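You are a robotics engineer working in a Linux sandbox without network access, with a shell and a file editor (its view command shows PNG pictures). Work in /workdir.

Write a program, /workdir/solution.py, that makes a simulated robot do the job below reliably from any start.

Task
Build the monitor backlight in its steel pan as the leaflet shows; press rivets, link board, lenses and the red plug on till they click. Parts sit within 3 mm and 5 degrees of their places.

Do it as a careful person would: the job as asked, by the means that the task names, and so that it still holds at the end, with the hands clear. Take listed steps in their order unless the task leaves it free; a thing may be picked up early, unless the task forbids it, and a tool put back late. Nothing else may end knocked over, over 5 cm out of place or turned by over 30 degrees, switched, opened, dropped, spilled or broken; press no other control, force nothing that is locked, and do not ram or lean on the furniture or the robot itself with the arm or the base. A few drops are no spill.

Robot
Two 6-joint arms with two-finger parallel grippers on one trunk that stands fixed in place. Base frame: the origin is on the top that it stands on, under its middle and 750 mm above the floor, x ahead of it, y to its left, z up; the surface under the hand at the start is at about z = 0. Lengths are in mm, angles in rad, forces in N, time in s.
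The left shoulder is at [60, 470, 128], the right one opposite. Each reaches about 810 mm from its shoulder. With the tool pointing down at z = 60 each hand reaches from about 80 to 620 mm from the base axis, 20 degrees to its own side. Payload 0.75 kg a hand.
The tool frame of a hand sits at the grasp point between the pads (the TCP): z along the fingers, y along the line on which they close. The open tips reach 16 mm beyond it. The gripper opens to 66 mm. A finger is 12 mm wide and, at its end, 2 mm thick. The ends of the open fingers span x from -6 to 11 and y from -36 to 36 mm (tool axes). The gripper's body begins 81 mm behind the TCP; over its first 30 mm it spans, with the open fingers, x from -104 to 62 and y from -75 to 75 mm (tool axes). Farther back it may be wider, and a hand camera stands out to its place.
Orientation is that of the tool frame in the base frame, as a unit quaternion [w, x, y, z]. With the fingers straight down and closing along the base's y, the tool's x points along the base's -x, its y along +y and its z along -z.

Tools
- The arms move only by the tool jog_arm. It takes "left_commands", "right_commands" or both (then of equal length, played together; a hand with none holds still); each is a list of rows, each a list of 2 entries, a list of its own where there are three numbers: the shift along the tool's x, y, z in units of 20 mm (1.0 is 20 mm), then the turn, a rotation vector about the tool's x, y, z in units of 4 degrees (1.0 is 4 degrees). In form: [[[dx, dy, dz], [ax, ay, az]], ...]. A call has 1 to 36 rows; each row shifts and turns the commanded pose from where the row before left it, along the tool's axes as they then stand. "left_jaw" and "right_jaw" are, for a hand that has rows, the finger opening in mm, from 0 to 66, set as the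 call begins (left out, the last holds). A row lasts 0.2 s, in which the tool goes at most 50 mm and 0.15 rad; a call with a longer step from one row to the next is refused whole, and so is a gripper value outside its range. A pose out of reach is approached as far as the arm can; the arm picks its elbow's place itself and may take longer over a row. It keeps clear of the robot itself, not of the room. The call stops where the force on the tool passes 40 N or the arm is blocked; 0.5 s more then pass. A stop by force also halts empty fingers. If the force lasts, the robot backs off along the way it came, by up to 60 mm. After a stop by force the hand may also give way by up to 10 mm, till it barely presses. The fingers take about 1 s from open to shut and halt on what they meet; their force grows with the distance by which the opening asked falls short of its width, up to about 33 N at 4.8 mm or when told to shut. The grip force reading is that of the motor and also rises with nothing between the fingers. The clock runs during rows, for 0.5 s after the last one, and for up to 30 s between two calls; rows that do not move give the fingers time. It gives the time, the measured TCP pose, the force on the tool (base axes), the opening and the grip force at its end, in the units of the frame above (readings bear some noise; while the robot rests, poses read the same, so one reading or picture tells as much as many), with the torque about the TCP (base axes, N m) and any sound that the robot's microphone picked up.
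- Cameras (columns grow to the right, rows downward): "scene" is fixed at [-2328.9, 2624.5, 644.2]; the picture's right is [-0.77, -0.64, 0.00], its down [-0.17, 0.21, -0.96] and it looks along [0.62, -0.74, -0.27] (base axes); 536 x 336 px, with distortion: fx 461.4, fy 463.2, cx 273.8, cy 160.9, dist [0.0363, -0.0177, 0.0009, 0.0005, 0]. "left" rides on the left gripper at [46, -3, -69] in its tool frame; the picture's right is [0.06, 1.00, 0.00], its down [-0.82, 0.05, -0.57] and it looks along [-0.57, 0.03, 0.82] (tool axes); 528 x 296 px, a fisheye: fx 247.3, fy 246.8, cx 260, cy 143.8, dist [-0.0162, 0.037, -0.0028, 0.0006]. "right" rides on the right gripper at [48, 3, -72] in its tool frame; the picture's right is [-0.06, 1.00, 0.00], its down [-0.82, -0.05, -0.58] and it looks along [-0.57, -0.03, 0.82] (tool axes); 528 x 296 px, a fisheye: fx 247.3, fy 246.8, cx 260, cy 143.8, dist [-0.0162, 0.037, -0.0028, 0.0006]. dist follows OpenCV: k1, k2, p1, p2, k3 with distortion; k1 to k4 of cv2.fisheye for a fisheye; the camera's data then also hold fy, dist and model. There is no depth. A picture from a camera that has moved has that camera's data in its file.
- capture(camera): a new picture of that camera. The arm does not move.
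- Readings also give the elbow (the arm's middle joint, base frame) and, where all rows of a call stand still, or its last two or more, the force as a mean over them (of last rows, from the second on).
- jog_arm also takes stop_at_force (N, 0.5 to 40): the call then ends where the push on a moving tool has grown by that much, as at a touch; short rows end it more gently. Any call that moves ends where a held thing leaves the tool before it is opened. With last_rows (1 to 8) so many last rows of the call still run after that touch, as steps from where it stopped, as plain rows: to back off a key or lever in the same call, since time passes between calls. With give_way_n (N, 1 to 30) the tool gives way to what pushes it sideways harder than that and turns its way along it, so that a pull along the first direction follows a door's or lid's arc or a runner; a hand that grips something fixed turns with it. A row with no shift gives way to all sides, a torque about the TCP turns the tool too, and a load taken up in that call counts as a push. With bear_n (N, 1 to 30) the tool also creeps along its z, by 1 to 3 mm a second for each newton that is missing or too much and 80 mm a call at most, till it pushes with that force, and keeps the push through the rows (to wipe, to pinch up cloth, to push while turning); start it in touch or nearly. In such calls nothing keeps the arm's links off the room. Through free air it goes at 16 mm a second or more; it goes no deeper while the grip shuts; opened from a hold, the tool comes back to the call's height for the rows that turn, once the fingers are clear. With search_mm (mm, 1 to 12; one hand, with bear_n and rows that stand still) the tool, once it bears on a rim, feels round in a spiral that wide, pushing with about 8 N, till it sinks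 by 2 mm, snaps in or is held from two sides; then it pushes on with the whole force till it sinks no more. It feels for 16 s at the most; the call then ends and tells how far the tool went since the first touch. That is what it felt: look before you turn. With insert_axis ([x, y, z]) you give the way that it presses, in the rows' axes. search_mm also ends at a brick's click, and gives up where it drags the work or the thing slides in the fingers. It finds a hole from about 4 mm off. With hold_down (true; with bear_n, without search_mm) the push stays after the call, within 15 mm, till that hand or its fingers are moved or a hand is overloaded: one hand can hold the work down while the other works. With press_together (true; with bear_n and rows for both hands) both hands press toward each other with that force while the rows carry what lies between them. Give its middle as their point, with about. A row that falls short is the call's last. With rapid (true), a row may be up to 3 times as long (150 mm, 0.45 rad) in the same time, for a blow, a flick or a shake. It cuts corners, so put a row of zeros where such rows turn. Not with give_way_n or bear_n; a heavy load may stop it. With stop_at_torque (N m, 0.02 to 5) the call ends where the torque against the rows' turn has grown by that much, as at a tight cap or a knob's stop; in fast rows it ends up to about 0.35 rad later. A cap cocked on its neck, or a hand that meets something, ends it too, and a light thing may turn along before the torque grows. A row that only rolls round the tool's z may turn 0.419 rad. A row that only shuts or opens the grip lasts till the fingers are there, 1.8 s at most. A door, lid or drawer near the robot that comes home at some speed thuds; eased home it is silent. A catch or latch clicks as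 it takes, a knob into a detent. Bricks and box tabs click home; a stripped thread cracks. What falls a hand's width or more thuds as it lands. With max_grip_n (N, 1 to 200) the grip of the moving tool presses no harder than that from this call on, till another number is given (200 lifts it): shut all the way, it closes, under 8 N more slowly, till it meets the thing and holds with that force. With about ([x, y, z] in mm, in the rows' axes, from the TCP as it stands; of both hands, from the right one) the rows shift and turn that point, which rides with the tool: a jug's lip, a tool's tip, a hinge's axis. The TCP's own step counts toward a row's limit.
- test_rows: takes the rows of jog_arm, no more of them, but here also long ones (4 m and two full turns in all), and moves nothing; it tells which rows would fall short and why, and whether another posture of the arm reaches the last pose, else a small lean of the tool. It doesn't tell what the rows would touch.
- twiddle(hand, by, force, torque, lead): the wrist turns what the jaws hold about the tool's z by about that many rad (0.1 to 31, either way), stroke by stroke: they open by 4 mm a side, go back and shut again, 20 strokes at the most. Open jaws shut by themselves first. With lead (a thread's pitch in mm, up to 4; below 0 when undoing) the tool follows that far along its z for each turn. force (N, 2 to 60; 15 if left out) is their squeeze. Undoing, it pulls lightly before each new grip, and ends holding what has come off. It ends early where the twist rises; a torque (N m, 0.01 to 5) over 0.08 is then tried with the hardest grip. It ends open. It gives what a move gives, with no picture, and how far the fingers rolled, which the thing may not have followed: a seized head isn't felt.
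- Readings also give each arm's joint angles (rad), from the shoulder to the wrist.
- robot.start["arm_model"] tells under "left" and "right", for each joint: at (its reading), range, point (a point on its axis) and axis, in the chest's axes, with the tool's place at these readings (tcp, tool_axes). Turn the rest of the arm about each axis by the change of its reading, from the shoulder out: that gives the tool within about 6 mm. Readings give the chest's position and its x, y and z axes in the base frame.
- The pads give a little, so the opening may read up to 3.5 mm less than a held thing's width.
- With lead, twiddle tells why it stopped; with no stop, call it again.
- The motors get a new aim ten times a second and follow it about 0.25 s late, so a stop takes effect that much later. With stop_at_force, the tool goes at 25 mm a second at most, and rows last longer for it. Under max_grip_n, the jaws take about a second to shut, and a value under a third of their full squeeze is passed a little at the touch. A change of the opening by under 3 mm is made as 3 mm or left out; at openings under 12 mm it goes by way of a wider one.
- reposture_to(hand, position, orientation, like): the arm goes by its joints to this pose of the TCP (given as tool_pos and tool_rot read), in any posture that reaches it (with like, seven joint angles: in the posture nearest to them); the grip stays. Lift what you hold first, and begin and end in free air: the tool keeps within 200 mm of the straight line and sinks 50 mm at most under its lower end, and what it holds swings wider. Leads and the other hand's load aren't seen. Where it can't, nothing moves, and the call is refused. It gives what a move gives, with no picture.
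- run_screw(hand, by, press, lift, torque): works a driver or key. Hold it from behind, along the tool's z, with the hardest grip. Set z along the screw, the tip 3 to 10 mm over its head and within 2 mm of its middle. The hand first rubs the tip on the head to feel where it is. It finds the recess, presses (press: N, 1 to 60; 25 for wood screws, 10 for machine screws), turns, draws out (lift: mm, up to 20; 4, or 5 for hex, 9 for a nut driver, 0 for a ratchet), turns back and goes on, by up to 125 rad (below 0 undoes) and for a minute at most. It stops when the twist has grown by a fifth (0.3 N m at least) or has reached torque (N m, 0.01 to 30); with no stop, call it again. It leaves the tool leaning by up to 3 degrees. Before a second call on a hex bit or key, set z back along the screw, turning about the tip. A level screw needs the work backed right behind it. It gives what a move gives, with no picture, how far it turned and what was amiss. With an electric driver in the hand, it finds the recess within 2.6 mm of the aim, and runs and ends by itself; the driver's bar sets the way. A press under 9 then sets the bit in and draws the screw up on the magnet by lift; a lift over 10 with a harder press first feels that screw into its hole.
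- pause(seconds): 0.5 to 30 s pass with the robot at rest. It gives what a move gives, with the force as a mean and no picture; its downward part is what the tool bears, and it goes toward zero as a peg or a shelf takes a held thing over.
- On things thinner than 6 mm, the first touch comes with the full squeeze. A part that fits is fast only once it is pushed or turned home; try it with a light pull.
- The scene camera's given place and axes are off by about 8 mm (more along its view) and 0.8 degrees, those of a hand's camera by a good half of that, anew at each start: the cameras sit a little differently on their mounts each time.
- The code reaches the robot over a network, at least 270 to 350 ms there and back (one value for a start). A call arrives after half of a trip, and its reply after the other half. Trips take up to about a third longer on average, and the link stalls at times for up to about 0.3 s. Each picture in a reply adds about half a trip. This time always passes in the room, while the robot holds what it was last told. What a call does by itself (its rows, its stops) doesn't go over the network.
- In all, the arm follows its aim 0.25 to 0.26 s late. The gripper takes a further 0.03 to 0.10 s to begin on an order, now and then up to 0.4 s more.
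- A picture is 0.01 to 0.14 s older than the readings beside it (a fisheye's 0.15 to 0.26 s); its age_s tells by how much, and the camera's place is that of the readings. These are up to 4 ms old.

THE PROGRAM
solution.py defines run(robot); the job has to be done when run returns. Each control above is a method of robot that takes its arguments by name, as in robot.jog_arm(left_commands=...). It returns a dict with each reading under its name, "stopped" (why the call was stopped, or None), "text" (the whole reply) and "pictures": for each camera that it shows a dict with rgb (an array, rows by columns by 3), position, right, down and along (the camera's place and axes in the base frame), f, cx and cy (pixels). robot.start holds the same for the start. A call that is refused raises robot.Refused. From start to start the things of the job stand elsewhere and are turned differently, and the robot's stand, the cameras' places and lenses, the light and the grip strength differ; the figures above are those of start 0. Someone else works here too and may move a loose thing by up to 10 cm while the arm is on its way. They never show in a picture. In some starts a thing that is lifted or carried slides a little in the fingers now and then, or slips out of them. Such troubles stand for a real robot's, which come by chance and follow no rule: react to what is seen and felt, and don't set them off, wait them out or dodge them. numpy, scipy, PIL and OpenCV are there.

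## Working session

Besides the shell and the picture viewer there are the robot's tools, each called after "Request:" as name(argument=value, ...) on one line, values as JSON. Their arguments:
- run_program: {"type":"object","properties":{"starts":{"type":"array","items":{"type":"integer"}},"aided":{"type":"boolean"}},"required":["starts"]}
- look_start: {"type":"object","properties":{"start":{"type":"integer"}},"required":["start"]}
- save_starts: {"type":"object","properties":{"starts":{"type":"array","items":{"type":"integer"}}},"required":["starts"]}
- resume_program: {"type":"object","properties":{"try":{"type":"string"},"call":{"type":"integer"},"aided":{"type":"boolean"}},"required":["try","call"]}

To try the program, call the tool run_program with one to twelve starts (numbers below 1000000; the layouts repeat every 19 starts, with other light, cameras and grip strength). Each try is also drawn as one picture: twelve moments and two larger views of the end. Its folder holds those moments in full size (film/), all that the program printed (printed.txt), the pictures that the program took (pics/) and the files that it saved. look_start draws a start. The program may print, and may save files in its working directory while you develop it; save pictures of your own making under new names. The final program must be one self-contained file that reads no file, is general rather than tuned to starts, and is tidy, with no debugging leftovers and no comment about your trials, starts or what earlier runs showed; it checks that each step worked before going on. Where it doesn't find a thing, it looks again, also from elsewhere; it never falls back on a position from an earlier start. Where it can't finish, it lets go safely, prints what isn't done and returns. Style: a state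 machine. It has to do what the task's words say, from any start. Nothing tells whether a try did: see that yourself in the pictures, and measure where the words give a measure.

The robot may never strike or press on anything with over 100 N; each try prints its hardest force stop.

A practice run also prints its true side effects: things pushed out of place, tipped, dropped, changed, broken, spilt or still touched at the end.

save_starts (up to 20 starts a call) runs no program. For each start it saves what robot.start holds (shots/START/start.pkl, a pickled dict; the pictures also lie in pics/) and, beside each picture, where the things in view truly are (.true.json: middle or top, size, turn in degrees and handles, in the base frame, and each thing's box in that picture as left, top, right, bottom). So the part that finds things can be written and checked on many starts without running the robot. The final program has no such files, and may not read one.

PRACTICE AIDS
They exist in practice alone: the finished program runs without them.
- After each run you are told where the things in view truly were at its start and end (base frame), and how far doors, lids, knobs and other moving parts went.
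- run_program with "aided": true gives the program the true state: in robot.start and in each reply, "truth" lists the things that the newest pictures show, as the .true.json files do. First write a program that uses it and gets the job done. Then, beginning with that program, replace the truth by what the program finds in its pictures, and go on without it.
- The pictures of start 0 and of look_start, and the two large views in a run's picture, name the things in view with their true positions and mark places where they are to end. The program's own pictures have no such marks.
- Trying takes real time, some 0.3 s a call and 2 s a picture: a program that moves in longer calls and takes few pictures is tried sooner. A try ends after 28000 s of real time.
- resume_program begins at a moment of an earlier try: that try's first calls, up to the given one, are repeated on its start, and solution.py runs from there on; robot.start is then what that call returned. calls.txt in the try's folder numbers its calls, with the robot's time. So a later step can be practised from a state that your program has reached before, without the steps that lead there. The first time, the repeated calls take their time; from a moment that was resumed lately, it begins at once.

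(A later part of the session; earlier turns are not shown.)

```bash
cd /workdir && cat src/k_job.py
```

```text
from j_work import *
# ---------------------------------------------------------------- the job


class State(Enum):
    CALIBRATE = auto()      # find the kit, and each arm's errors
    SURVEY = auto()         # look over the table for parts that are not known
    CHOOSE = auto()         # take the next seat, and a part for it or one that is in the way
    INSPECT = auto()        # look closely at that part
    GRASP = auto()
    LAY = auto()            # put it down on the board, to take it anew or to have it out of the way
    ALIGN = auto()          # hold it over its seat and measure both
    FIT = auto()            # feel it into its seat
    PUSH = auto()           # push it home
    LINE_UP = auto()        # swing a bar, by the rivet that is in its hole, till that hole is over the pan's
    CHECK = auto()          # see that it has stayed there
    PRESS = auto()          # push it home with the fingertips
    AUDIT = auto()          # look over the whole build
    RECOVER = auto()        # after a move that was stopped or a part that slipped
    GIVE_UP = auto()
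    FINISH = auto()


# How often a state may come up on the way to one seat.
PATIENCE = {State.CALIBRATE: 3, State.SURVEY: 6, State.CHOOSE: 24, State.INSPECT: 24, State.ALIGN: 14,
            State.RECOVER: 10}
TAPS, ROUNDS, SWINGS, PRESSES, AUDITS = 8, 4, 4, 2, 3


class Job:
    def __init__(self, robot):
        self.cell = Cell(robot)
        self.seats = self.cell.seats
        self.seat = self.part = self.move = self.cord = None
        self.arm, self.pictures = self.cell.arms[0], []
        self.visits = dict.fromkeys(State, 0)
        self.rounds = self.swings = self.presses = self.audits = self.progress = 0

    def run(self, state=State.CALIBRATE):
        while state:
            self.visits[state] += 1
            if self.visits[state] > PATIENCE.get(state, np.inf):
                state = State.GIVE_UP
            try:
                state = getattr(self, state.name.lower())()
            except Interrupted as reason:
                print(f"{state.name.capitalize()} was interrupted: {reason}")
                state = {State.GIVE_UP: State.FINISH, State.FINISH: None}.get(state, State.RECOVER)
        undone = [seat.kind.name for seat in self.seats if not seat.part]
        print(f"Not done: {', '.join(undone)}." if undone else "The backlight is built.")

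    @property
    def clicked(self):
        return self.cell.link.clicked

    @property
    def height(self):
        """How high the held part is above its target."""
        return (self.arm.tip @ self.arm.hold - self.move.target)[2, 3]

    def shun(self):
        """Has the present part taken in another way next time."""
        if self.move and self.move.part is self.part:
            self.part.shunned.append((self.move.arm.side, self.move.pick))

    def calibrate(self):
        cell, self.pictures = self.cell, []
        for arm in cell.arms[::-1]:
            cell.park(arm)
        for arm in cell.arms:
            pictures = cell.calibrate(arm, 15 + 25 * (self.visits[State.CALIBRATE] - 1))
            cell.park(arm)
            if not pictures:
                return State.CALIBRATE
            self.pictures += pictures
        cell.floor = Ground([(KIT, np.eye(4))] + surroundings(cell.arms))
        return State.SURVEY

    def survey(self):
        cell, again = self.cell, self.visits[State.SURVEY] - 1
        spots = np.array(OVERVIEWS + WIDER_VIEWS * (again > 0)) + 35 * about(2, 2.4 * again)[:2, 0] * (again > 0)
        pictures, self.pictures = self.pictures + cell.overviews(spots, 25 * (again % 3) * (-1) ** again), []
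        if again > 2:
            cell.refuted = []
        cell.take_stock(pictures)
        return State.SURVEY if not again and any(cell.missing(kind) for kind in LOOKS) else State.CHOOSE

    def choose(self):
        cell, self.presses = self.cell, 0
        self.seat = next((seat for seat in self.seats if not seat.part), None)
        if not self.seat:
            return State.AUDIT
        loose = [part for part in cell.parts if not part.seated]
        parts = ([part for part in loose if part.in_pan and len(part.shunned) < 4]
                 or [part for part in loose if part.kind is self.seat.kind])
        if not parts:
            return State.SURVEY
        self.part = min(parts, key=self.effort) if len(parts) > 1 else parts[0]
        return State.INSPECT

    def effort(self, part):
        if part.kind is not self.seat.kind:
            return -1.0
        move = plan_move(self.cell.arms, part, self.seat.place, self.cell.ground(part), stops=False)
        return min(move.cost if move else np.inf, 2 * REGRASP) + 2.0 * len(part.shunned)

    def inspect(self):
        cell, part, expected = self.cell, self.part, self.part.middle
        pictures = cell.close_views(part, (0, 0, 40, -40)[self.visits[State.INSPECT] % 4])
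        if not cell.find_again(part, pictures):
            cell.doubt(part)
            cell.parts.remove(part)
            self.pictures = pictures
            return State.SURVEY
        if norm(part.middle - expected) > 15:
            return State.INSPECT
        if not self.seat.on.part:
            return State.CHOOSE
        if part.kind is not self.seat.kind:
            if not part.in_pan:
                return State.CHOOSE
        elif self.seat.holds(part.place):
            if part.home or part.kind is BAR:
                return self.accept()
            if self.presses < PRESSES:
                return State.PRESS
        self.cord = cord_near(part, pictures)
        return State.GRASP

    def grasp(self):
        cell, part, ground = self.cell, self.part, self.cell.ground(self.part)
        wanted = part.kind is self.seat.kind
        goal = self.seat.place if wanted else next(s for s in self.seats if s.kind is part.kind).drawn
        move = self.move = plan_move(cell.arms, part, goal, ground, self.cord, direct=wanted)
        if not move:
            part.shunned.append((None, np.eye(4)))
            return State.CHOOSE
        arm = self.arm = move.arm
        note("plan", arm.side, move.final, move.cost, [round(np.arctan2(t[2, 0], -t[2, 2]) / DEG) for t in (move.pick, move.target @ move.grasp)], move.opening, move.target[:3, 3])
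        cell.travel(arm, shifted(move.pick, 32 * EZ), jaw=move.opening + 10)
        arm.lower(shifted(move.pick, 23 * EZ))
        merit, place = confirm(part.kind, part.place, [cell.look(arm)], cell.things(part), (1.5, 1.5, 0.2, 0.01, 0.01, 0.05))
        if merit < GLIMPSED:
            self.shun()
            return State.INSPECT
        part.place, move.pick = place, place @ inv(part.place) @ move.pick
        for leeway in (1.8, 1.8, 4.5):
            arm.lower(shifted(move.pick, -0.2 * EZ), 13, jaw=move.opening)
            note("at", arm.tip[:3, 3] - move.pick[:3, 3])
            if norm((arm.tip - move.pick)[:3, 3]) < leeway:
                arm.jaws(0)
                break
        note("grip", arm.opening, move.width)
        if abs(arm.opening - (move.width - 1.2)) > 1.5:
            self.shun()
            if arm.opening < 3:
                cell.doubt(part)
            arm.jaws(move.opening)
            arm.rise(30)
            return State.INSPECT
        off = log6(inv(arm.tip) @ move.pick)
        arm.load, arm.gripped, arm.hold = part, arm.opening, exp6(off * [1, 0, 1, 0, 1, 0]) @ inv(move.grasp)
        self.rounds, self.presses, cell.link.clicked, part.home = 0, 0, False, False
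        return State.ALIGN if move.final else State.LAY

    def lay(self):
        arm = self.arm
        tip = self.move.target @ inv(arm.hold)
        self.cell.travel(arm, shifted(tip, 20 * EZ))
        arm.lower(shifted(tip, 11 * EZ))
        arm.lower(shifted(tip, -0.5 * EZ), 4)
        note("laid", arm.tip[:3, 3] - tip[:3, 3])
        self.part.laid.append(self.move.target)
        self.let_go()
        return State.INSPECT

    def put_back(self):
        """Makes the place where the part was taken its target again."""
        move, arm = self.move, self.arm
        place = move.pick @ arm.hold
        sunk = self.cell.ground().gap(apply(place, self.part.kind.points), 0)
        move.final, move.target, move.release = False, shifted(place, max(-sunk, 0) * EZ), move.opening
        self.shun()
        return State.LAY

    def let_go(self, force=0.0):
        """Opens the fingers, while they still bear down with this force, and rises."""
        arm = self.arm
        arm.load.place, arm.load = arm.tip @ arm.hold, None
        arm.bear(force)
        arm.jaws(self.move.release)
        arm.rise(28)

    def align(self):
        cell, arm, seat = self.cell, self.arm, self.seat
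        self.rounds, self.swings = self.rounds + 1, 0
        if self.rounds > ROUNDS:
            return self.put_back()
        tip = shifted(self.move.target @ inv(arm.hold), (seat.kind.entry + (6, 9)[self.rounds % 2 == 0]) * EZ)
        cell.travel(arm, shifted(tip, 9 * EZ))
        arm.lower(tip)
        picture = cell.look(arm)
        held, borne = cell.see_load(arm, picture), cell.see_seat(picture, seat)
        if seat.kind is RIVET and (not borne and self.rounds > 1 or abs(seat.astray) > 4):
            seat.on.part.seated, seat.on.part = False, None
            return self.put_back()
        if not (held and borne):
            return State.ALIGN
        for tilt in (0, 3, -3, 6, -6):
            self.move.target = seat.like(self.part.place) @ pose(rotation=rot(arm.hold[1, :3] * tilt * DEG))
            if has_room(arm, cell.ground(), shifted(self.move.target @ inv(arm.hold), 0.8 * seat.kind.engaged * EZ)):
                note("tilt", tilt)
                return State.FIT
        return self.put_back()

    def fit(self):
        arm, kind = self.arm, self.seat.kind
        tip, caught, self.seat.tried = self.move.target @ inv(arm.hold), kind.caught, True
        search, low = Search(kind, tip, 0.7 + 0.3 * self.rounds), kind.engaged - 1.5
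        for _ in range(TAPS):
            aim = search.best()
            over = arm.lower(shifted(tip, (*aim, low)), max(kind.entry + 3, caught + 4.5) - low)
            landed = arm.tip
            note("tap", aim, (over - tip)[:3, 3], (landed - tip)[:3, 3])
            for force, within in zip(kind.forces, (np.inf, 0.9 * (kind is PLUG))):
                if caught < self.height < caught + within and not self.clicked:
                    arm.bear(force)
                    note("trial", (arm.tip - tip)[:3, 3], self.clicked)
            if self.height < caught or self.clicked:
                return State.PUSH
            search.missed([(place - tip)[:2, 3] for place in (over, landed)])
            caught = max(caught, self.height - 1.8)
        return State.ALIGN

    def push(self):
        arm, kind = self.arm, self.seat.kind
        for force in kind.forces:
            if not self.clicked and self.height > (1 if kind is BAR else -1.5):
                arm.bear(force)
                note("push", force, (arm.tip @ arm.hold - self.move.target)[:3, 3], self.clicked)
        if self.clicked or self.height < kind.firm:
            self.let_go(2 if kind is BAR else 5)
            return State.CHECK
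        if kind is RIVET and self.height < kind.caught and self.swings < SWINGS:
            return State.LINE_UP
        return State.ALIGN

    def line_up(self):
        cell, arm, seat = self.cell, self.arm, self.seat
        self.swings += 1
        arm.bear(0)
        cell.see_seat(cell.look(arm), seat)
        shift = -np.clip(seat.astray, -1.5, 1.5) if abs(seat.astray) > 0.35 else 0.6 * (-1) ** self.swings
        before = arm.tip
        arm.slide((shift, 0, 0.4))
        seat.on.part.place = swung(seat.on.part.place, (arm.tip - before)[0, 3])
        return State.PUSH

    def check(self):
        cell, part = self.cell, self.part
        part.place, part.home = self.seat.like(part.place), self.clicked
        if part.home:
            return self.accept()
        if part.kind is BAR or self.presses:
            return State.INSPECT
        merit, place = confirm(part.kind, part.place, [cell.look(self.arm)], cell.things(part),
                               (0.7, 0.7, 0.7, 0.01, 0.01, 0.01))
        if merit < FOUND + 0.2 or not self.seat.holds(place):
            return State.INSPECT
        part.place = place
        return State.PRESS

    def accept(self):
        """The part is home in its seat. A bar can swing there till its rivet is in."""
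        part, seat = self.part, self.seat
        if part.kind is RIVET:
            seat.on.part.place = seat.on.place
        if part.kind is BAR:
            part.place = swung(seat.place, apply(inv(seat.place) @ part.place, (0, BOSS_Y, 0))[0])
        else:
            part.place = seat.like(part.place)
        part.seated, seat.part, self.cell.link.clicked = True, part, False
        taken = sum(bool(each.part) for each in self.seats)
        if taken > self.progress:
            self.progress, self.visits = taken, dict.fromkeys(State, 0)
        return State.CHOOSE

    def press(self):
        cell, part, kind = self.cell, self.part, self.part.kind
        self.presses += 1
        top = np.r_[part.place[:2, 3], self.seat.place[2, 3] + kind.points[:, 2].max()]
        headings, leans = (v.ravel() for v in np.meshgrid(np.arange(24) * np.pi / 12, np.array([0, -15, -30]) * DEG))
        rotations = pointing(headings, leans)
        tips = pose(top - 4.95 * rotations[..., 0] * (leans < 0)[:, None], rotations)
        costs = np.array([rate_hand(arm, cell.ground(), tips) + 2 * (leans < 0) for arm in cell.arms])
        side, best = np.unravel_index(costs.argmin(), costs.shape)
        if not np.isfinite(costs[side, best]):
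            return State.INSPECT
        arm, tip = cell.arms[side], tips[best]
        self.arm = arm
        cell.travel(arm, shifted(tip, 22 * EZ), jaw=7)
        arm.lower(shifted(tip, 13 * EZ))
        arm.lower(shifted(tip, (kind.engaged - 1.5) * EZ), 5)
        note("poke", arm.tip[:3, 3] - tip[:3, 3])
        stands_out = arm.tip[2, 3] - tip[2, 3] > max(kind.firm, kind.engaged) + 2
        for force in () if stands_out else (23, 32):
            if not self.clicked and arm.tip[2, 3] > tip[2, 3] - 2.5:
                arm.bear(force)
                note("poke", force, arm.tip[:3, 3] - tip[:3, 3], self.clicked)
        arm.bear(0)
        arm.rise(14)
        arm.rise(16, jaw=40)
        return State.INSPECT if stands_out else State.CHECK

    def audit(self):
        cell, self.audits = self.cell, self.audits + 1
        pictures = cell.overviews(((0, -60), (0, 55)))
        for seat in self.seats if self.audits <= AUDITS else ():
            part = seat.part
            if any(other.on is seat for other in self.seats):
                continue
            if not best_views(pictures, part.middle, 1):
                pictures += cell.close_views(part)
            merit, place = confirm(part.kind, part.place, best_views(pictures, part.middle, 2), cell.things(part),
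                                   (1, 1, 0.7, 0.01, 0.01, 0.01))
            note("audit", part.kind.name, merit)
            if merit < GLIMPSED or not seat.holds(place):
                self.seat, self.part, seat.part, part.seated = seat, part, None, False
                return State.INSPECT
        return State.FINISH

    def recover(self):
        cell, arm, part = self.cell, self.arm, self.part
        if cell.floor is None:
            return State.CALIBRATE
        cell.link.call("pause", seconds=0.6)
        if arm.load and self.clicked:
            self.let_go(5)
        elif arm.slipped:
            part.place, arm.load = dropped(part.kind, arm.tip @ arm.hold, cell.ground()), None
        for each in cell.arms:
            if each.tip[2, 3] < TRAVEL - 5:
                if not each.load:
                    each.jaws(each.opening + 5)
                each.rise(TRAVEL - each.tip[2, 3])
        if arm.load:
            return State.ALIGN if self.move.final else State.LAY
        if part not in cell.parts or part.seated:
            return State.CHOOSE
        if self.clicked and part.kind is self.seat.kind:
            return State.CHECK
        self.shun()
        return State.INSPECT

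    def give_up(self):
        if self.arm.load:
            self.put_back()
            self.lay()
        return State.FINISH

    def finish(self):
        for arm in self.cell.arms:
            self.cell.park(arm)


def run(robot):
    Job(robot).run()
```

```bash
cd /workdir && cat src/a_math.py src/c_shapes.py src/d_arm.py
```

```text
import copy
from enum import Enum, auto

import cv2
import numpy as np
from scipy.sparse import coo_matrix
from scipy.sparse.csgraph import connected_components
from scipy.spatial import ConvexHull
from scipy.spatial.transform import Rotation

# ---------------------------------------------------------------- rigid motions

DEG = np.pi / 180
EX, EY, EZ = np.eye(3)


def unit(v):
    v = np.asarray(v, float)
    return v / (np.linalg.norm(v, axis=-1, keepdims=True) + 1e-12)


def norm(v):
    return float(np.linalg.norm(v))


def merit_of(entry):
    return entry[0]


def rot(vector):
    return cv2.Rodrigues(np.array(vector, float))[0]


def rotvec(matrix):
    return Rotation.from_matrix(matrix[:3, :3]).as_rotvec()


def pose(position=(0, 0, 0), rotation=None):
    rotation = np.eye(3) if rotation is None else rotation
    out = np.zeros(np.broadcast_shapes(np.shape(position)[:-1], rotation.shape[:-2]) + (4, 4))
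    out[..., :3, :3], out[..., :3, 3], out[..., 3, 3] = rotation, position, 1
    return out


def inv(frame):
    return pose(-frame[:3, :3].T @ frame[:3, 3], frame[:3, :3].T)


def apply(frame, points):
    return np.asarray(points, float) @ frame[:3, :3].T + frame[:3, 3]


def exp6(twist):
    return pose(twist[:3], rot(twist[3:]))


def log6(frame):
    return np.r_[frame[:3, 3], rotvec(frame)]


def shifted(frame, offset):
    return pose(frame[..., :3, 3] + offset, frame[..., :3, :3])


def wrap(angle, period=2 * np.pi):
    return (angle + period / 2) % period - period / 2


def about(axis, angle):
    """Rotations about the x (0), y (1) or z (2) axis."""
    a, b = (axis + 1) % 3, (axis + 2) % 3
    out = np.zeros(np.shape(angle) + (3, 3))
    out[..., axis, axis] = 1
    out[..., a, a] = out[..., b, b] = np.cos(angle)
    out[..., b, a] = np.sin(angle)
    out[..., a, b] = -out[..., b, a]
    return out


def turned(axis, angle):
    return pose(rotation=about(axis, angle))


def pointing(heading, lean=0.0):
    """A tool that points down, turned about the vertical, then leaning so that its camera looks steeper."""
    return about(2, heading) @ np.diag([-1.0, 1, -1]) @ about(1, lean)


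def spread_out(frames, points):
    """The points as each of several frames carries them."""
    return points @ np.swapaxes(frames[..., :3, :3], -1, -2) + frames[..., None, :3, 3]


def line(start, end, step=30.0):
    """Poses on the straight way from one pose to another, without the first."""
    shift, turn = end[:3, 3] - start[:3, 3], rotvec(inv(start) @ end)
    count = int(np.ceil(max(norm(shift) / step, norm(turn) / 0.12) - 1e-6))
    return [pose(start[:3, 3] + shift * k / count, start[:3, :3] @ rot(turn * k / count)) for k in range(1, count + 1)]


def note(*words):
    print("   ", *(round(float(w), 2) if isinstance(w, (float, np.floating)) else w for w in words))
from b_vision import *
# ---------------------------------------------------------------- shapes (mm)
# The kit's frame has its origin on the table under the pan's middle, x away from the robot, y to its left.

BOARD_TOP, BOARD_X, BOARD_Y = 7.0, 160.0, 320.0
RIB_X, RIB_TOP, BAR_LEVEL = 34.0, 13.8, 15.0
PIN_Y, BOSS_Y, BLADE_Y = 70.0, -88.0, 92.0
LED_YS = (46.0, -6.0, -58.0)
REST_YS, REST_TOP = (185.0, 250.0), 15.0
RIVET_HOLDERS, PLUG_HOLDER, HOLDER_TOP = ((-20.0, -250.0), (-20.0, -200.0)), (122.1, 0.0), 15.7
OUTLET, ROOT = np.array([66.0, 70.0, 23.8]), np.array([8.9, 0.0, 8.0])      # the cord's ends, on the pan and the plug
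CORD_STEPS, CORD_STEP = 40, 4.0


def kit_shape():
    """What is fixed: table, board, the pan's jig and the holders."""
    top = BOARD_TOP
    solids = [box((-330, 600), (-600, 700), (-5, 0), "table", False),
              box((-BOARD_X, BOARD_X), (-BOARD_Y, BOARD_Y), (0, top), "board"),
              peg(140, -300, 6, top - 0.1, top + 0.2, "line"),
              box((113.1, 131.1), (-12.8, 12.8), (top, HOLDER_TOP), "pink"),
              box((119.4, 124.8), (-6.5, 6.5), (HOLDER_TOP - 0.1, HOLDER_TOP + 0.02), "hole")]
    for x, y in RIVET_HOLDERS:
        solids += [box((x - 8.8, x + 8.8), (y - 8.8, y + 8.8), (top, HOLDER_TOP), "pink"),
                   box((x - 2.4, x + 2.4), (y - 2.4, y + 2.4), (HOLDER_TOP - 0.1, HOLDER_TOP + 0.02), "hole")]
    for s in (-1, 1):
        solids += [box((s * 68.9, s * 80.7), (-91.9, 91.9), (top, 15.6), "cream"),
                   box((-50.9, 50.9), (s * 115.9, s * 127.6), (top, 15.6), "cream"),
                   box((s * 152.5, s * 153.4), (-312, 312), (top - 0.1, top + 0.02), "line"),
                   box((-152, 152), (s * 312.5, s * 313.4), (top - 0.1, top + 0.02), "line")]
        solids += [box((s * 46, s * 54), (y - 15, y + 15), (top, REST_TOP), "pink") for y in REST_YS]
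    return solids


def pan_shape():
    """The pan, which has a millimetre of play in its jig."""
    top, floor, rim = BOARD_TOP, 10.5, 18.3
    solids = [box((-67, 67), (-114, 114), (top, floor), "steel", False),
              peg(0, BLADE_Y, 3.9, floor, 18.2, "cream"), peg(0, BLADE_Y, 1.6, 18.2, 23.8, "cream"),
              box((-5.65, 5.65), (-90, -50), (floor - 0.1, floor + 0.02), "white"),
              box((54.2, 65.6), (59.3, 80.6), (floor, 25.6), "black")]
    for s in (-1, 1):
        for heights, tracked in (((floor, rim), True), ((top, floor), False)):
            solids += [box((s * 65.85, s * 68), (-115, 115), heights, "steel", tracked),
                       box((-68, 68), (s * 112.85, s * 115), heights, "steel", tracked)]
        x = s * RIB_X
        solids += [box((x - 5.5, x + 5.5), (-83, 99.4), (floor, RIB_TOP), "steel"),
                   peg(x, BOSS_Y, 5.5, floor, RIB_TOP, "steel"),
                   peg(x, BOSS_Y, 1.9, RIB_TOP - 0.1, RIB_TOP + 0.02, "hole"),
                   peg(x, PIN_Y, 1.7, RIB_TOP, 21.3, "steel")]
    return solids


def bar_shape():
    """Origin under its middle, y toward the brass blade."""
    solids = [box((-9.2, 9.2), (-100, 100), (0, 3), "white"),
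              box((-2.9, 2.9), (BLADE_Y - 1.1, BLADE_Y + 1.1), (3, 8.5), "brass")]
    solids += [peg(0, y, 2.1, 2.9, 3.02, "hole") for y in (PIN_Y, BOSS_Y)]
    for y in LED_YS:
        solids += [peg(0, y, 3.85, 3, 5.1, "white"), box((-1.6, 1.6), (y - 1.6, y + 1.6), (6, 6.12), "yellow")]
    return solids


def rivet_shape():
    """Origin under the head, z up through it."""
    return [peg(0, 0, 5.8, 0, 9, "black"), lathe(0, 0, [(1.6, -7), (2.2, -6), (2.2, 0)], "black")]


def link_shape():
    """Origin under the middle of the green board, x along it, z toward the plug's socket."""
    solids = [box((-44, 44), (-8, 8), (0, 1.9), "green"), box((-9.1, 9.1), (-5.4, 5.4), (1.9, 9.8), "cream"),
              box((-6.5, 6.5), (-2.7, 2.7), (9.7, 9.82), "hole"), peg(0, 0, 4.7, -6.9, 0, "cream")]
    return solids + [box((x - 6.1, x + 6.1), (-4.5, 4.5), (-7, 0), "cream") for x in (-RIB_X, RIB_X)]


def lens_shape():
    """Origin in the middle of its flat side, which has the hole; z toward the dome."""
    return [lathe(0, 0, [(8.4, 0), (8.4, 7.3), (7.9, 8.0), (6.5, 9.0), (3.5, 10)], "lens"),
            peg(0, 0, 4.15, -0.02, 0.1, "lens")]


def plug_shape():
    """Origin where the nose leaves the body, z away from the nose, x toward the cord."""
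    return [box((-8.9, 8.9), (-5.5, 5.5), (0, 12.7), "red"), box((-6.1, 6.1), (-2.1, 2.1), (-6.8, 0), "cream")]


def finger_shape():
    """The finger on the +y side, shut. Origin between the fingers' ends, axes those of the tool."""
    def block(profile, ys):
        return [(x, y, z) for x, z in profile for y in ys]
    waist = block(((12.8, -40), (-19.2, -40)), (3.93, 19.4))
    return [Solid(block(((4.95, 0), (-4.95, 0)), (-0.05, 1.6)) + waist, "finger"),
            Solid(waist + block(((19, -56), (-31, -71)), (5, 24)), "finger", False),
            Solid(block(((18, -54), (24, -58), (26, -64), (24, -72), (16, -100), (-30, -100), (-31, -71)), (5, 27)),
                  "finger", False),
            Solid(block(((14, -73), (-28, -73), (14, -110), (-28, -110)), (7, 42)), "finger", False)]


KIT, FINGER = kit_shape(), finger_shape()
OTHER_FINGER = [Solid(s.points * [1, -1, 1], "finger", s.tracked) for s in FINGER]


def fingers(opening):
    return [(FINGER, pose((0, opening / 2, 0))), (OTHER_FINGER, pose((0, -opening / 2, 0)))]
from c_shapes import *
# ---------------------------------------------------------------- one arm: geometry and its errors

UPPER_ARM, FOREARM, WRIST = np.array([59.55, 0, 300.0]), 300.0, 199.7
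TOOL = rot(EY * np.pi / 2)
TIP = pose((3.4, 0, 15.5))              # between the fingers' ends, seen from the TCP
FOCUS = pose((0, 0, 100))               # ahead of a camera, where its errors are measured
READING_COVER = np.diag(np.array([0.15, 0.15, 0.15, 0.0012, 0.0012, 0.0012]) ** 2)
JOINT_LOW = np.array([-3.0, -1.7, 0.42, -2.9, 0.2, -3.0])
JOINT_HIGH = np.array([3.0, 1.18, 3.0, 2.9, 2.15, 3.0])


class Kinematics:
    """Joint angles to fingertips in the kit's frame, with the errors that pictures have revealed."""

    def __init__(self, side):
        self.side, self.sign = side, -1.0 if side == "left" else 1.0
        self.shoulder = np.array([60, -470 * self.sign, 128])
        self.offsets, self.base = np.zeros(6), np.eye(4)
        along = unit([-0.579, -0.0345 * self.sign, 0.8147])
        across = unit(np.cross(along, np.cross([-0.0602 * self.sign, 0.998, 0], along)))
        self.camera = self.mount = pose((48, 0, -88), np.c_[across, np.cross(along, across), along])
        self.mount_weight = np.diag(1 / np.array([6, 6, 6, 0.01, 0.01, 0.01]) ** 2)
        self.sightings, self.cover = [], np.eye(18)

    def chain(self, q):
        """The joints' axes, a point on each, and the TCP, all in the base frame."""
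        s = self.sign
        first = about(2, s * q[0])
        second = first @ about(1, q[1])
        third = second @ about(1, q[2] - np.pi / 2)
        fourth = third @ about(0, s * q[3])
        fifth = fourth @ about(1, q[4])
        elbow = self.shoulder + second @ UPPER_ARM
        wrist = elbow + third[:, 0] * FOREARM
        axes = np.array([s * EZ, first[:, 1], first[:, 1], s * third[:, 0], fourth[:, 1], s * fifth[:, 0]])
        points = np.array([self.shoulder, self.shoulder, elbow, wrist, wrist, wrist])
        return axes, points, pose(wrist + fifth[:, 0] * WRIST, fifth @ about(0, s * q[5]) @ TOOL)

    def solve(self, tcp):
        """The joint angles for TCP poses in the base frame; the arm is stretched where one is too far."""
        to = tcp[..., :3, 3] - tcp[..., :3, 2] * WRIST - self.shoulder
        upper, skew, span = norm(UPPER_ARM), np.arctan2(UPPER_ARM[0], UPPER_ARM[2]), np.linalg.norm(to, axis=-1)
        lift = np.arccos(np.clip((upper ** 2 + span ** 2 - FOREARM ** 2) / (2 * upper * span), -1, 1))
        fold = np.arccos(np.clip((upper ** 2 + FOREARM ** 2 - span ** 2) / (2 * upper * FOREARM), -1, 1))
        turn = np.arctan2(to[..., 1], to[..., 0])
        shoulder = np.arctan2(np.hypot(to[..., 0], to[..., 1]), to[..., 2]) - lift - skew
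        elbow = np.pi - fold + skew
        rest = about(1, np.pi / 2 - shoulder - elbow) @ about(2, -turn) @ tcp[..., :3, :3] @ TOOL.T
        return np.stack([self.sign * turn, shoulder, elbow,
                         self.sign * np.arctan2(rest[..., 1, 0], -rest[..., 2, 0]),
                         np.arccos(np.clip(rest[..., 0, 0], -1, 1)),
                         self.sign * np.arctan2(rest[..., 0, 1], rest[..., 0, 2])], -1)

    def tip_at(self, q):
        return self.base @ self.chain(q + self.offsets)[2] @ TIP

    def joints_for(self, tip):
        return self.solve(inv(self.base) @ tip @ inv(TIP)) - self.offsets

    def slopes(self, q, point):
        """How a point that rides on the hand shifts, and how the hand turns, with each joint."""
        axes, points, _ = self.chain(q + self.offsets)
        axes = axes @ self.base[:3, :3].T
        return np.r_[np.cross(axes, point - apply(self.base, points)).T, axes.T]

    def view_slopes(self, q):
        """The camera's focus and how it moves with the joints' offsets, the base and the camera's mount."""
        focus = self.tip_at(q) @ self.camera @ FOCUS
        base = np.eye(6)
        base[:3, 3:] = np.cross(np.eye(3), focus[:3, 3]).T
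        return focus, np.c_[np.kron(np.eye(2), focus[:3, :3].T) @ np.c_[self.slopes(q, focus[:3, 3]), base], np.eye(6)]

    def calibrate(self, rounds=1):
        """Fits the errors to the sightings: (joint angles, the focus as seen, that pose's covariance)."""
        prior = np.diag(1 / np.r_[0.01, 0.02, 0.02, 0.04, 0.04, 0.06, 500, 500, 3, 0.005, 0.005, 1, np.ones(6)] ** 2)
        prior[12:, 12:] = self.mount_weight
        for _ in range(rounds):
            state = np.r_[self.offsets, 0, 0, self.base[2, 3], rotvec(self.base)[:2], 0,
                          log6(inv(self.mount @ FOCUS) @ self.camera @ FOCUS)]
            information, pull = prior.copy(), -prior @ state
            rows = []
            for q, seen, cover in self.sightings:
                focus, slopes = self.view_slopes(q)
                rows.append((slopes, log6(inv(focus) @ seen), np.linalg.inv(cover + READING_COVER)))
            misses = np.array([miss @ weight @ miss for _, miss, weight in rows])
            for (slopes, miss, weight), trust in zip(rows, 1 / (1 + misses / max(15, 2 * np.median(misses)))):
                information += trust * slopes.T @ weight @ slopes
                pull += trust * slopes.T @ weight @ miss
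            self.cover = np.linalg.inv(information)
            step = self.cover @ pull
            self.offsets = self.offsets + step[:6]
            self.base = exp6(step[6:12]) @ self.base
            self.camera = self.camera @ FOCUS @ exp6(step[12:]) @ inv(FOCUS)
        return misses
```

```bash
cd /workdir && cat src/e_move.py src/f_cell.py
```

```text
from d_arm import *
# ---------------------------------------------------------------- one arm: moving

STIFFNESS = np.array([83.0, 260.0, 230.0, 45.0, 80.0, 10.4]) * 1000     # N mm per rad
SWING = np.array([8, 11, 10, 8, 9, 13]) / 1000       # the least that each joint turns on a precise approach
STILL = [[0, 0, 0], [0, 0, 0]]


class Interrupted(Exception):
    """A move was stopped short, or a held part has left the fingers."""


class Link:
    """The connection to the robot, with its latest readings and whether a part was heard to click home."""

    def __init__(self, robot):
        self.robot, self.readings, self.clicked = robot, dict(robot.start), False

    def call(self, name, **arguments):
        try:
            reply = getattr(self.robot, name)(**arguments)
        except self.robot.Refused as refusal:
            raise Interrupted(str(refusal)) from refusal
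        self.readings.update({key: value for key, value in reply.items() if key.startswith(("left_", "right_"))})
        went_in, came_out = (str(reply.get("heard")).rfind(sound) for sound in ("snap", "pop"))
        if went_in != came_out:
            self.clicked = went_in > came_out
        return reply


class Arm(Kinematics):
    """Moves the fingertips to poses in the kit's frame, leading each joint by what holds it back.

    A Kalman filter keeps track of that: six frictions, the weight that makes the arm sag, six wandering offsets.
    """

    def __init__(self, side, link):
        super().__init__(side)
        self.link = link
        self.aim = self.learnt_at = self.solve(self.tcp)
        self.drag = np.r_[4.2, 11.6, 8.2, 2.2, 2.2, 4.6, 9500, np.zeros(6)] / 1000
        self.doubt = np.diag(np.r_[0.9, 1.3, 1.2, 0.7, 0.8, 1.2, 2000, np.full(6, 3)] / 1000) ** 2
        self.blur, self.colours = 1.0, np.ones(3)       # of its camera
        self.load, self.hold = None, np.eye(4)          # the part that it holds, and that part's pose in the fingers
        self.gripped = 0.0                              # the opening at which it took the part

    def reading(self, name):
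        return self.link.readings[f"{self.side}_{name}"]

    @property
    def tcp(self):
        w, x, y, z = self.reading("tool_rot")
        return pose(self.reading("tool_pos"), Rotation.from_quat([x, y, z, w]).as_matrix())

    @property
    def joints(self):
        return self.solve(self.tcp)

    @property
    def tip(self):
        return self.tip_at(self.joints)

    @property
    def opening(self):
        return float(self.reading("grip_width"))

    @property
    def slipped(self):
        return self.load is not None and self.opening < self.gripped - 3

    def command(self, name, **arguments):
        reply = self.link.call(name, **arguments)
        if reply["stopped"] or "now the measured one" in reply["text"]:
            self.aim = self.joints
            raise Interrupted(reply["stopped"] or "out of reach")

    def send(self, aims, speed=40.0, jaw=None, rest=0):
        """Plays joint aims as rows of tool steps, none of them longer than speed (mm)."""
        rows, reached, last = [], [], self.aim
        for aim in aims:
            count, excess = 0, 2
            while excess > 1:
                count = max(count + 1, int(count * excess))
                frames = [self.chain(q)[2] for q in np.linspace(last, aim, count + 1)]
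                steps = np.array([log6(inv(a) @ b) for a, b in zip(frames, frames[1:])])
                excess = max(np.linalg.norm(steps[:, :3], axis=1).max() / speed,
                             np.linalg.norm(steps[:, 3:], axis=1).max() / 0.14, np.abs(aim - last).max() / count / 0.2)
            rows += [[(step[:3] / 20).tolist(), (step[3:] / (4 * DEG)).tolist()] for step in steps]
            reached += list(np.linspace(last, aim, count + 1)[1:])
            last = aim
        rows, reached = rows + [STILL] * rest, reached + [last] * rest
        options = {} if jaw is None else {f"{self.side}_jaw": float(np.clip(jaw, 0, 66))}
        for first in range(0, len(rows), 36):
            self.command("jog_arm", **{f"{self.side}_commands": rows[first:first + 36]}, **options)
            self.aim = reached[first:first + 36][-1]
        if self.slipped:
            raise Interrupted("the fingers are empty")

    def anchor(self):
        """Makes the robot's aim the one that is kept here, from which rows let it drift."""
        tcp = self.chain(self.aim)[2]
        x, y, z, w = Rotation.from_matrix(tcp[:3, :3]).as_quat().tolist()
        self.command("reposture_to", hand=self.side, position=tcp[:3, 3].tolist(), orientation=[w, x, y, z],
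                     like=list(self.reading("joint angles")))

    def leads(self, q, ways):
        """The matrix that turns the filter's state into each joint's lead; ways are 1, -1 or 0 for at rest."""
        hand = apply(self.tip_at(q), (0, 0, -95))
        return np.c_[np.diag(ways), self.slopes(q, hand)[2] / STIFFNESS, np.eye(6)]

    def scatter(self, q, shift, turn):
        """The covariance of the joints when the fingertips scatter by so many mm and rad."""
        back = np.linalg.pinv(self.slopes(q, self.tip_at(q)[:3, 3]))
        return back @ np.diag(np.repeat([shift, turn], 3) ** 2) @ back.T

    def follow(self, path, **options):
        """Goes through these joint angles."""
        last, aims = self.joints, []
        for q in path:
            lead = self.leads(q, np.sign(q - last) * (np.abs(q - last) > 6e-4)) @ self.drag
            if not aims and np.abs(lead + last - self.aim).max() > 0.008:
                aims.append(self.aim + 0.8 * (lead + last - self.aim))
            aims.append(q + lead)
            last = q
        self.send(aims, **options)

    def rise(self, height, **options):
        """Moves the fingertips straight up."""
        self.follow(self.joints_for(np.array(line(self.tip, shifted(self.tip, height * EZ), 15))), **options)

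    def lower(self, tip, clear=0.0, jaw=None):
        """Comes slowly down to a pose, with every joint turning one way only.

        Where the pose may be in touch with something, it first stops clear above it, to see that it is on course.
        Gives where it stopped.
        """
        end, near, top = self.joints_for(shifted(tip, np.outer((0, clear, clear + 6), EZ)))
        ways = np.where(end - top > -1e-3, 1, -1)
        top = near - ways * np.maximum((near - top) * ways, SWING)
        below = tip[2, 3] + clear - self.tip[2, 3]
        path = [self.joints_for(shifted(self.tip, below * EZ)), top] if below > 1 else [top]
        for leeway in (0.8, 1.1, np.inf) if clear else (np.inf,):
            self.follow(path, jaw=jaw)
            self.approach(near, ways, np.maximum(1.3 * SWING, (near - top) * ways))
            stop, path = self.tip, [top]
            note("lower", (stop - tip)[:3, 3], self.drag[:6] * 1000)
            if norm((stop - tip)[:2, 3]) < leeway:
                break
        if clear:
            self.send([end + self.leads(end, ways) @ self.drag], speed=4)
        return stop

    def approach(self, goal, ways, run_up):
        """The last stroke to these joint angles, in free air, where what is left over tells of the joints' drag."""
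        self.anchor()
        early = (self.joints - goal) * ways > -0.25 * SWING
        if early.any():
            self.follow([np.where(early, goal - ways * run_up, self.joints)])
        kept = np.exp(-np.abs(goal - self.learnt_at).max() / 1.2)
        fade = np.r_[np.ones(7), np.full(6, kept)]
        self.drag, self.doubt, self.learnt_at = self.drag * fade, self.doubt * np.outer(fade, fade), goal
        self.doubt[7:, 7:] += (1.01 - kept ** 2) * self.scatter(goal, 1.2, 0.003)
        leads, start = self.leads(goal, ways), self.joints
        self.send([goal + leads @ self.drag], speed=4)
        telling = np.eye(6)[((self.joints - start) * ways > 0.0015) | ((goal - self.joints) * ways > 0)]
        noise = self.scatter(goal, 0.35, 0.0023) + np.eye(6) * 0.0008 ** 2
        self.learn(telling @ leads, telling @ (self.aim - self.joints), telling @ noise @ telling.T)

    def learn(self, leads, seen, noise):
        miss, cover = seen - leads @ self.drag, leads @ self.doubt @ leads.T + noise
        cover = cover * max(1, miss @ np.linalg.solve(cover, miss) / 25)
        gain = self.doubt @ leads.T @ np.linalg.inv(cover)
        self.drag, self.doubt = self.drag + gain @ miss, self.doubt - gain @ leads @ self.doubt

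    def slide(self, shift):
        """Moves the fingertips by a small shift, making up for what the joints' friction swallows."""
        goal = wish = shifted(self.tip, shift)
        for _ in range(4):
            self.follow([self.joints_for(wish)], speed=3)
            miss = (goal - self.tip)[:3, 3]
            note("slide", miss)
            if norm(miss[:2]) < 0.35:
                break
            wish = shifted(wish, 0.6 * miss)

    def bear(self, force):
        """Pushes down with this force where the fingertips are."""
        q = self.joints
        self.send([q + self.leads(q, np.zeros(6)) @ self.drag - force * self.slopes(q, self.tip[:3, 3])[2] / STIFFNESS],
                  speed=10)

    def jaws(self, opening):
        self.send([], jaw=opening, rest=3)
from e_move import *
# ---------------------------------------------------------------- finding the kit


def plan_view(things, half, step):
    """Seen from above: 1 where these things are light, -1 where they are dark."""
    xs, ys = (np.arange(-n, n + 1, step) for n in half)
    eye = np.array([0, 0, 3000.0])
    points = np.stack(np.broadcast_arrays(xs[:, None], ys, 10.0), -1)
    paint = cast(eye, unit(points.reshape(-1, 3) - eye), things)[2].reshape(points.shape[:2])
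    return np.where(PAINT_YUV[paint, 0] > 100, 1.0, -1.0).astype(np.float32)


def guess_kit(pictures, things, step=5.0):
    """Lays the pictures on the table and finds the kit's pattern there. Gives the base's pose in the kit."""
    xs, ys = np.arange(-100, 900, step), np.arange(-750, 750, step)
    points = np.stack(np.broadcast_arrays(xs[:, None], ys, 10.0), -1)
    total, count = np.zeros(points.shape[:2], np.float32), np.zeros(points.shape[:2], np.float32)
    for picture in pictures:
        eye, pixels = picture.frame[:3, 3], picture.project(points)
        rays = unit(points - eye)
        free = cast(eye, rays.reshape(-1, 3), picture.riders())[0].reshape(count.shape) == 0
        seen = picture.inside(pixels) & free & (rays[..., 2] < -0.55)
        light = picture.sample(pixels)[..., 0]
        if seen.any():
            total += seen * np.tanh(4 * np.log((light + 1) / (0.55 * np.percentile(light[seen], 92))))
            count += seen
    total /= np.maximum(count, 1)
    pattern = np.pad(plan_view(things, (180, 350), step), ((35, 35), (8, 8)))
    middle, best = (np.array(pattern.shape[::-1]) - 1) / 2, (-np.inf, None)
    for turn in np.arange(-40, 41, 4.0):
        turned = cv2.warpAffine(pattern, cv2.getRotationMatrix2D(tuple(middle), turn, 1), pattern.shape[::-1])
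        _, score, _, (column, row) = cv2.minMaxLoc(cv2.matchTemplate(total, turned, cv2.TM_CCORR))
        if score > best[0]:
            best = score, pose((xs[row] + middle[1] * step, ys[column] + middle[0] * step, 0), about(2, turn * DEG))
    return inv(best[1])


def fit_camera(picture, things, sigma, stages, most=600):
    """Corrects the picture's pose so that the things fall where they are seen."""
    fit = Fit([picture], things, [], picture.frame @ FOCUS, sigma, stages, spacing=4, most=most)
    picture.frame = inv(fit.motion) @ picture.frame
    return fit


def search_camera(picture, things, guesses, sigma):
    """Like fit_camera, from several rough guesses."""
    tried = []
    for guess in guesses:
        picture.frame = guess
        tried.append((fit_camera(picture, things, sigma, ((6, 5), (3, 5), (2, 4), (1, 3), (1, 2))), picture.frame))
    fit, picture.frame = max(tried, key=lambda entry: entry[0].support)
    return fit


def fit_mount(arm, pictures):
    """Finds the camera's place on the hand, and its blur, from the open fingers' outlines."""
    lightest = copy.copy(pictures[0])
    lightest.rgb, lightest.own = np.max([p.rgb for p in pictures], 0), []
    lightest.tint(1)
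    guesses = [arm.mount @ pose(d) for d in np.r_[[(0, 0, 0)], 7 * np.eye(3), -7 * np.eye(3), [12 * EZ, -12 * EZ]]]
    fit = search_camera(lightest, fingers(arm.opening), guesses, (7, 7, 9, 0.004, 0.004, 0.004))
    fit = fit_camera(lightest, fingers(arm.opening), (3, 3, 3, 0.01, 0.01, 0.01), ((1, 2), (1, 2)))
    if fit.support > 0.4:
        arm.camera = arm.mount = lightest.frame
        arm.mount_weight = np.linalg.inv(2 * fit.cover + np.diag([0.4, 0.4, 1.5, 0.003, 0.003, 0.003]) ** 2)
    return fit.support


def fit_blur(pictures, things):
    blurs, misfits = np.array([0.6, 0.75, 0.9, 1.1, 1.3, 1.55, 1.8]), []
    for blur in blurs:
        for picture in pictures:
            picture.blur = blur
        misfits.append(np.mean(np.log(np.hstack([Profiles(p, things, [], 1, 6, 200).misfit.min(1) for p in pictures]))))
    return float(blurs[np.argmin(misfits)])


def place_picture(arm, picture):
    """Gives a picture the pose that the arm's readings say, and the fingers that are in its way."""
    picture.frame = arm.tip_at(picture.joints) @ arm.camera
    picture.own = [(solids, inv(arm.camera) @ place) for solids, place in fingers(picture.opening)]


def fit_arm(arm, pictures, things):
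    """Calibrates an arm from its first pictures. Gives how many of them agree."""
    arm.base, arm.offsets, arm.sightings = np.eye(4), np.zeros(6), []
    for picture in pictures:
        place_picture(arm, picture)
    arm.base = guess_kit(pictures, things)
    for rough in (True, True, False):
        arm.sightings = []
        for picture in pictures:
            place_picture(arm, picture)
            picture.balance(things)
            turns = np.r_[[(0, 0, 0)], 3 * DEG * np.eye(3)[:2], -3 * DEG * np.eye(3)[:2]] if rough else [(0, 0, 0)]
            fit = search_camera(picture, things, [picture.frame @ pose(rotation=rot(t)) for t in turns],
                                (15, 15, 15, 0.06, 0.06, 0.06) if rough else (3, 3, 3, 0.01, 0.01, 0.01))
            if fit.support > 0.4:
                arm.sightings.append((picture.joints, picture.frame @ FOCUS, 2 * fit.cover))
        if not arm.sightings:
            return 0
        misses = arm.calibrate(8)
    return int(np.sum(misses < 40))
```

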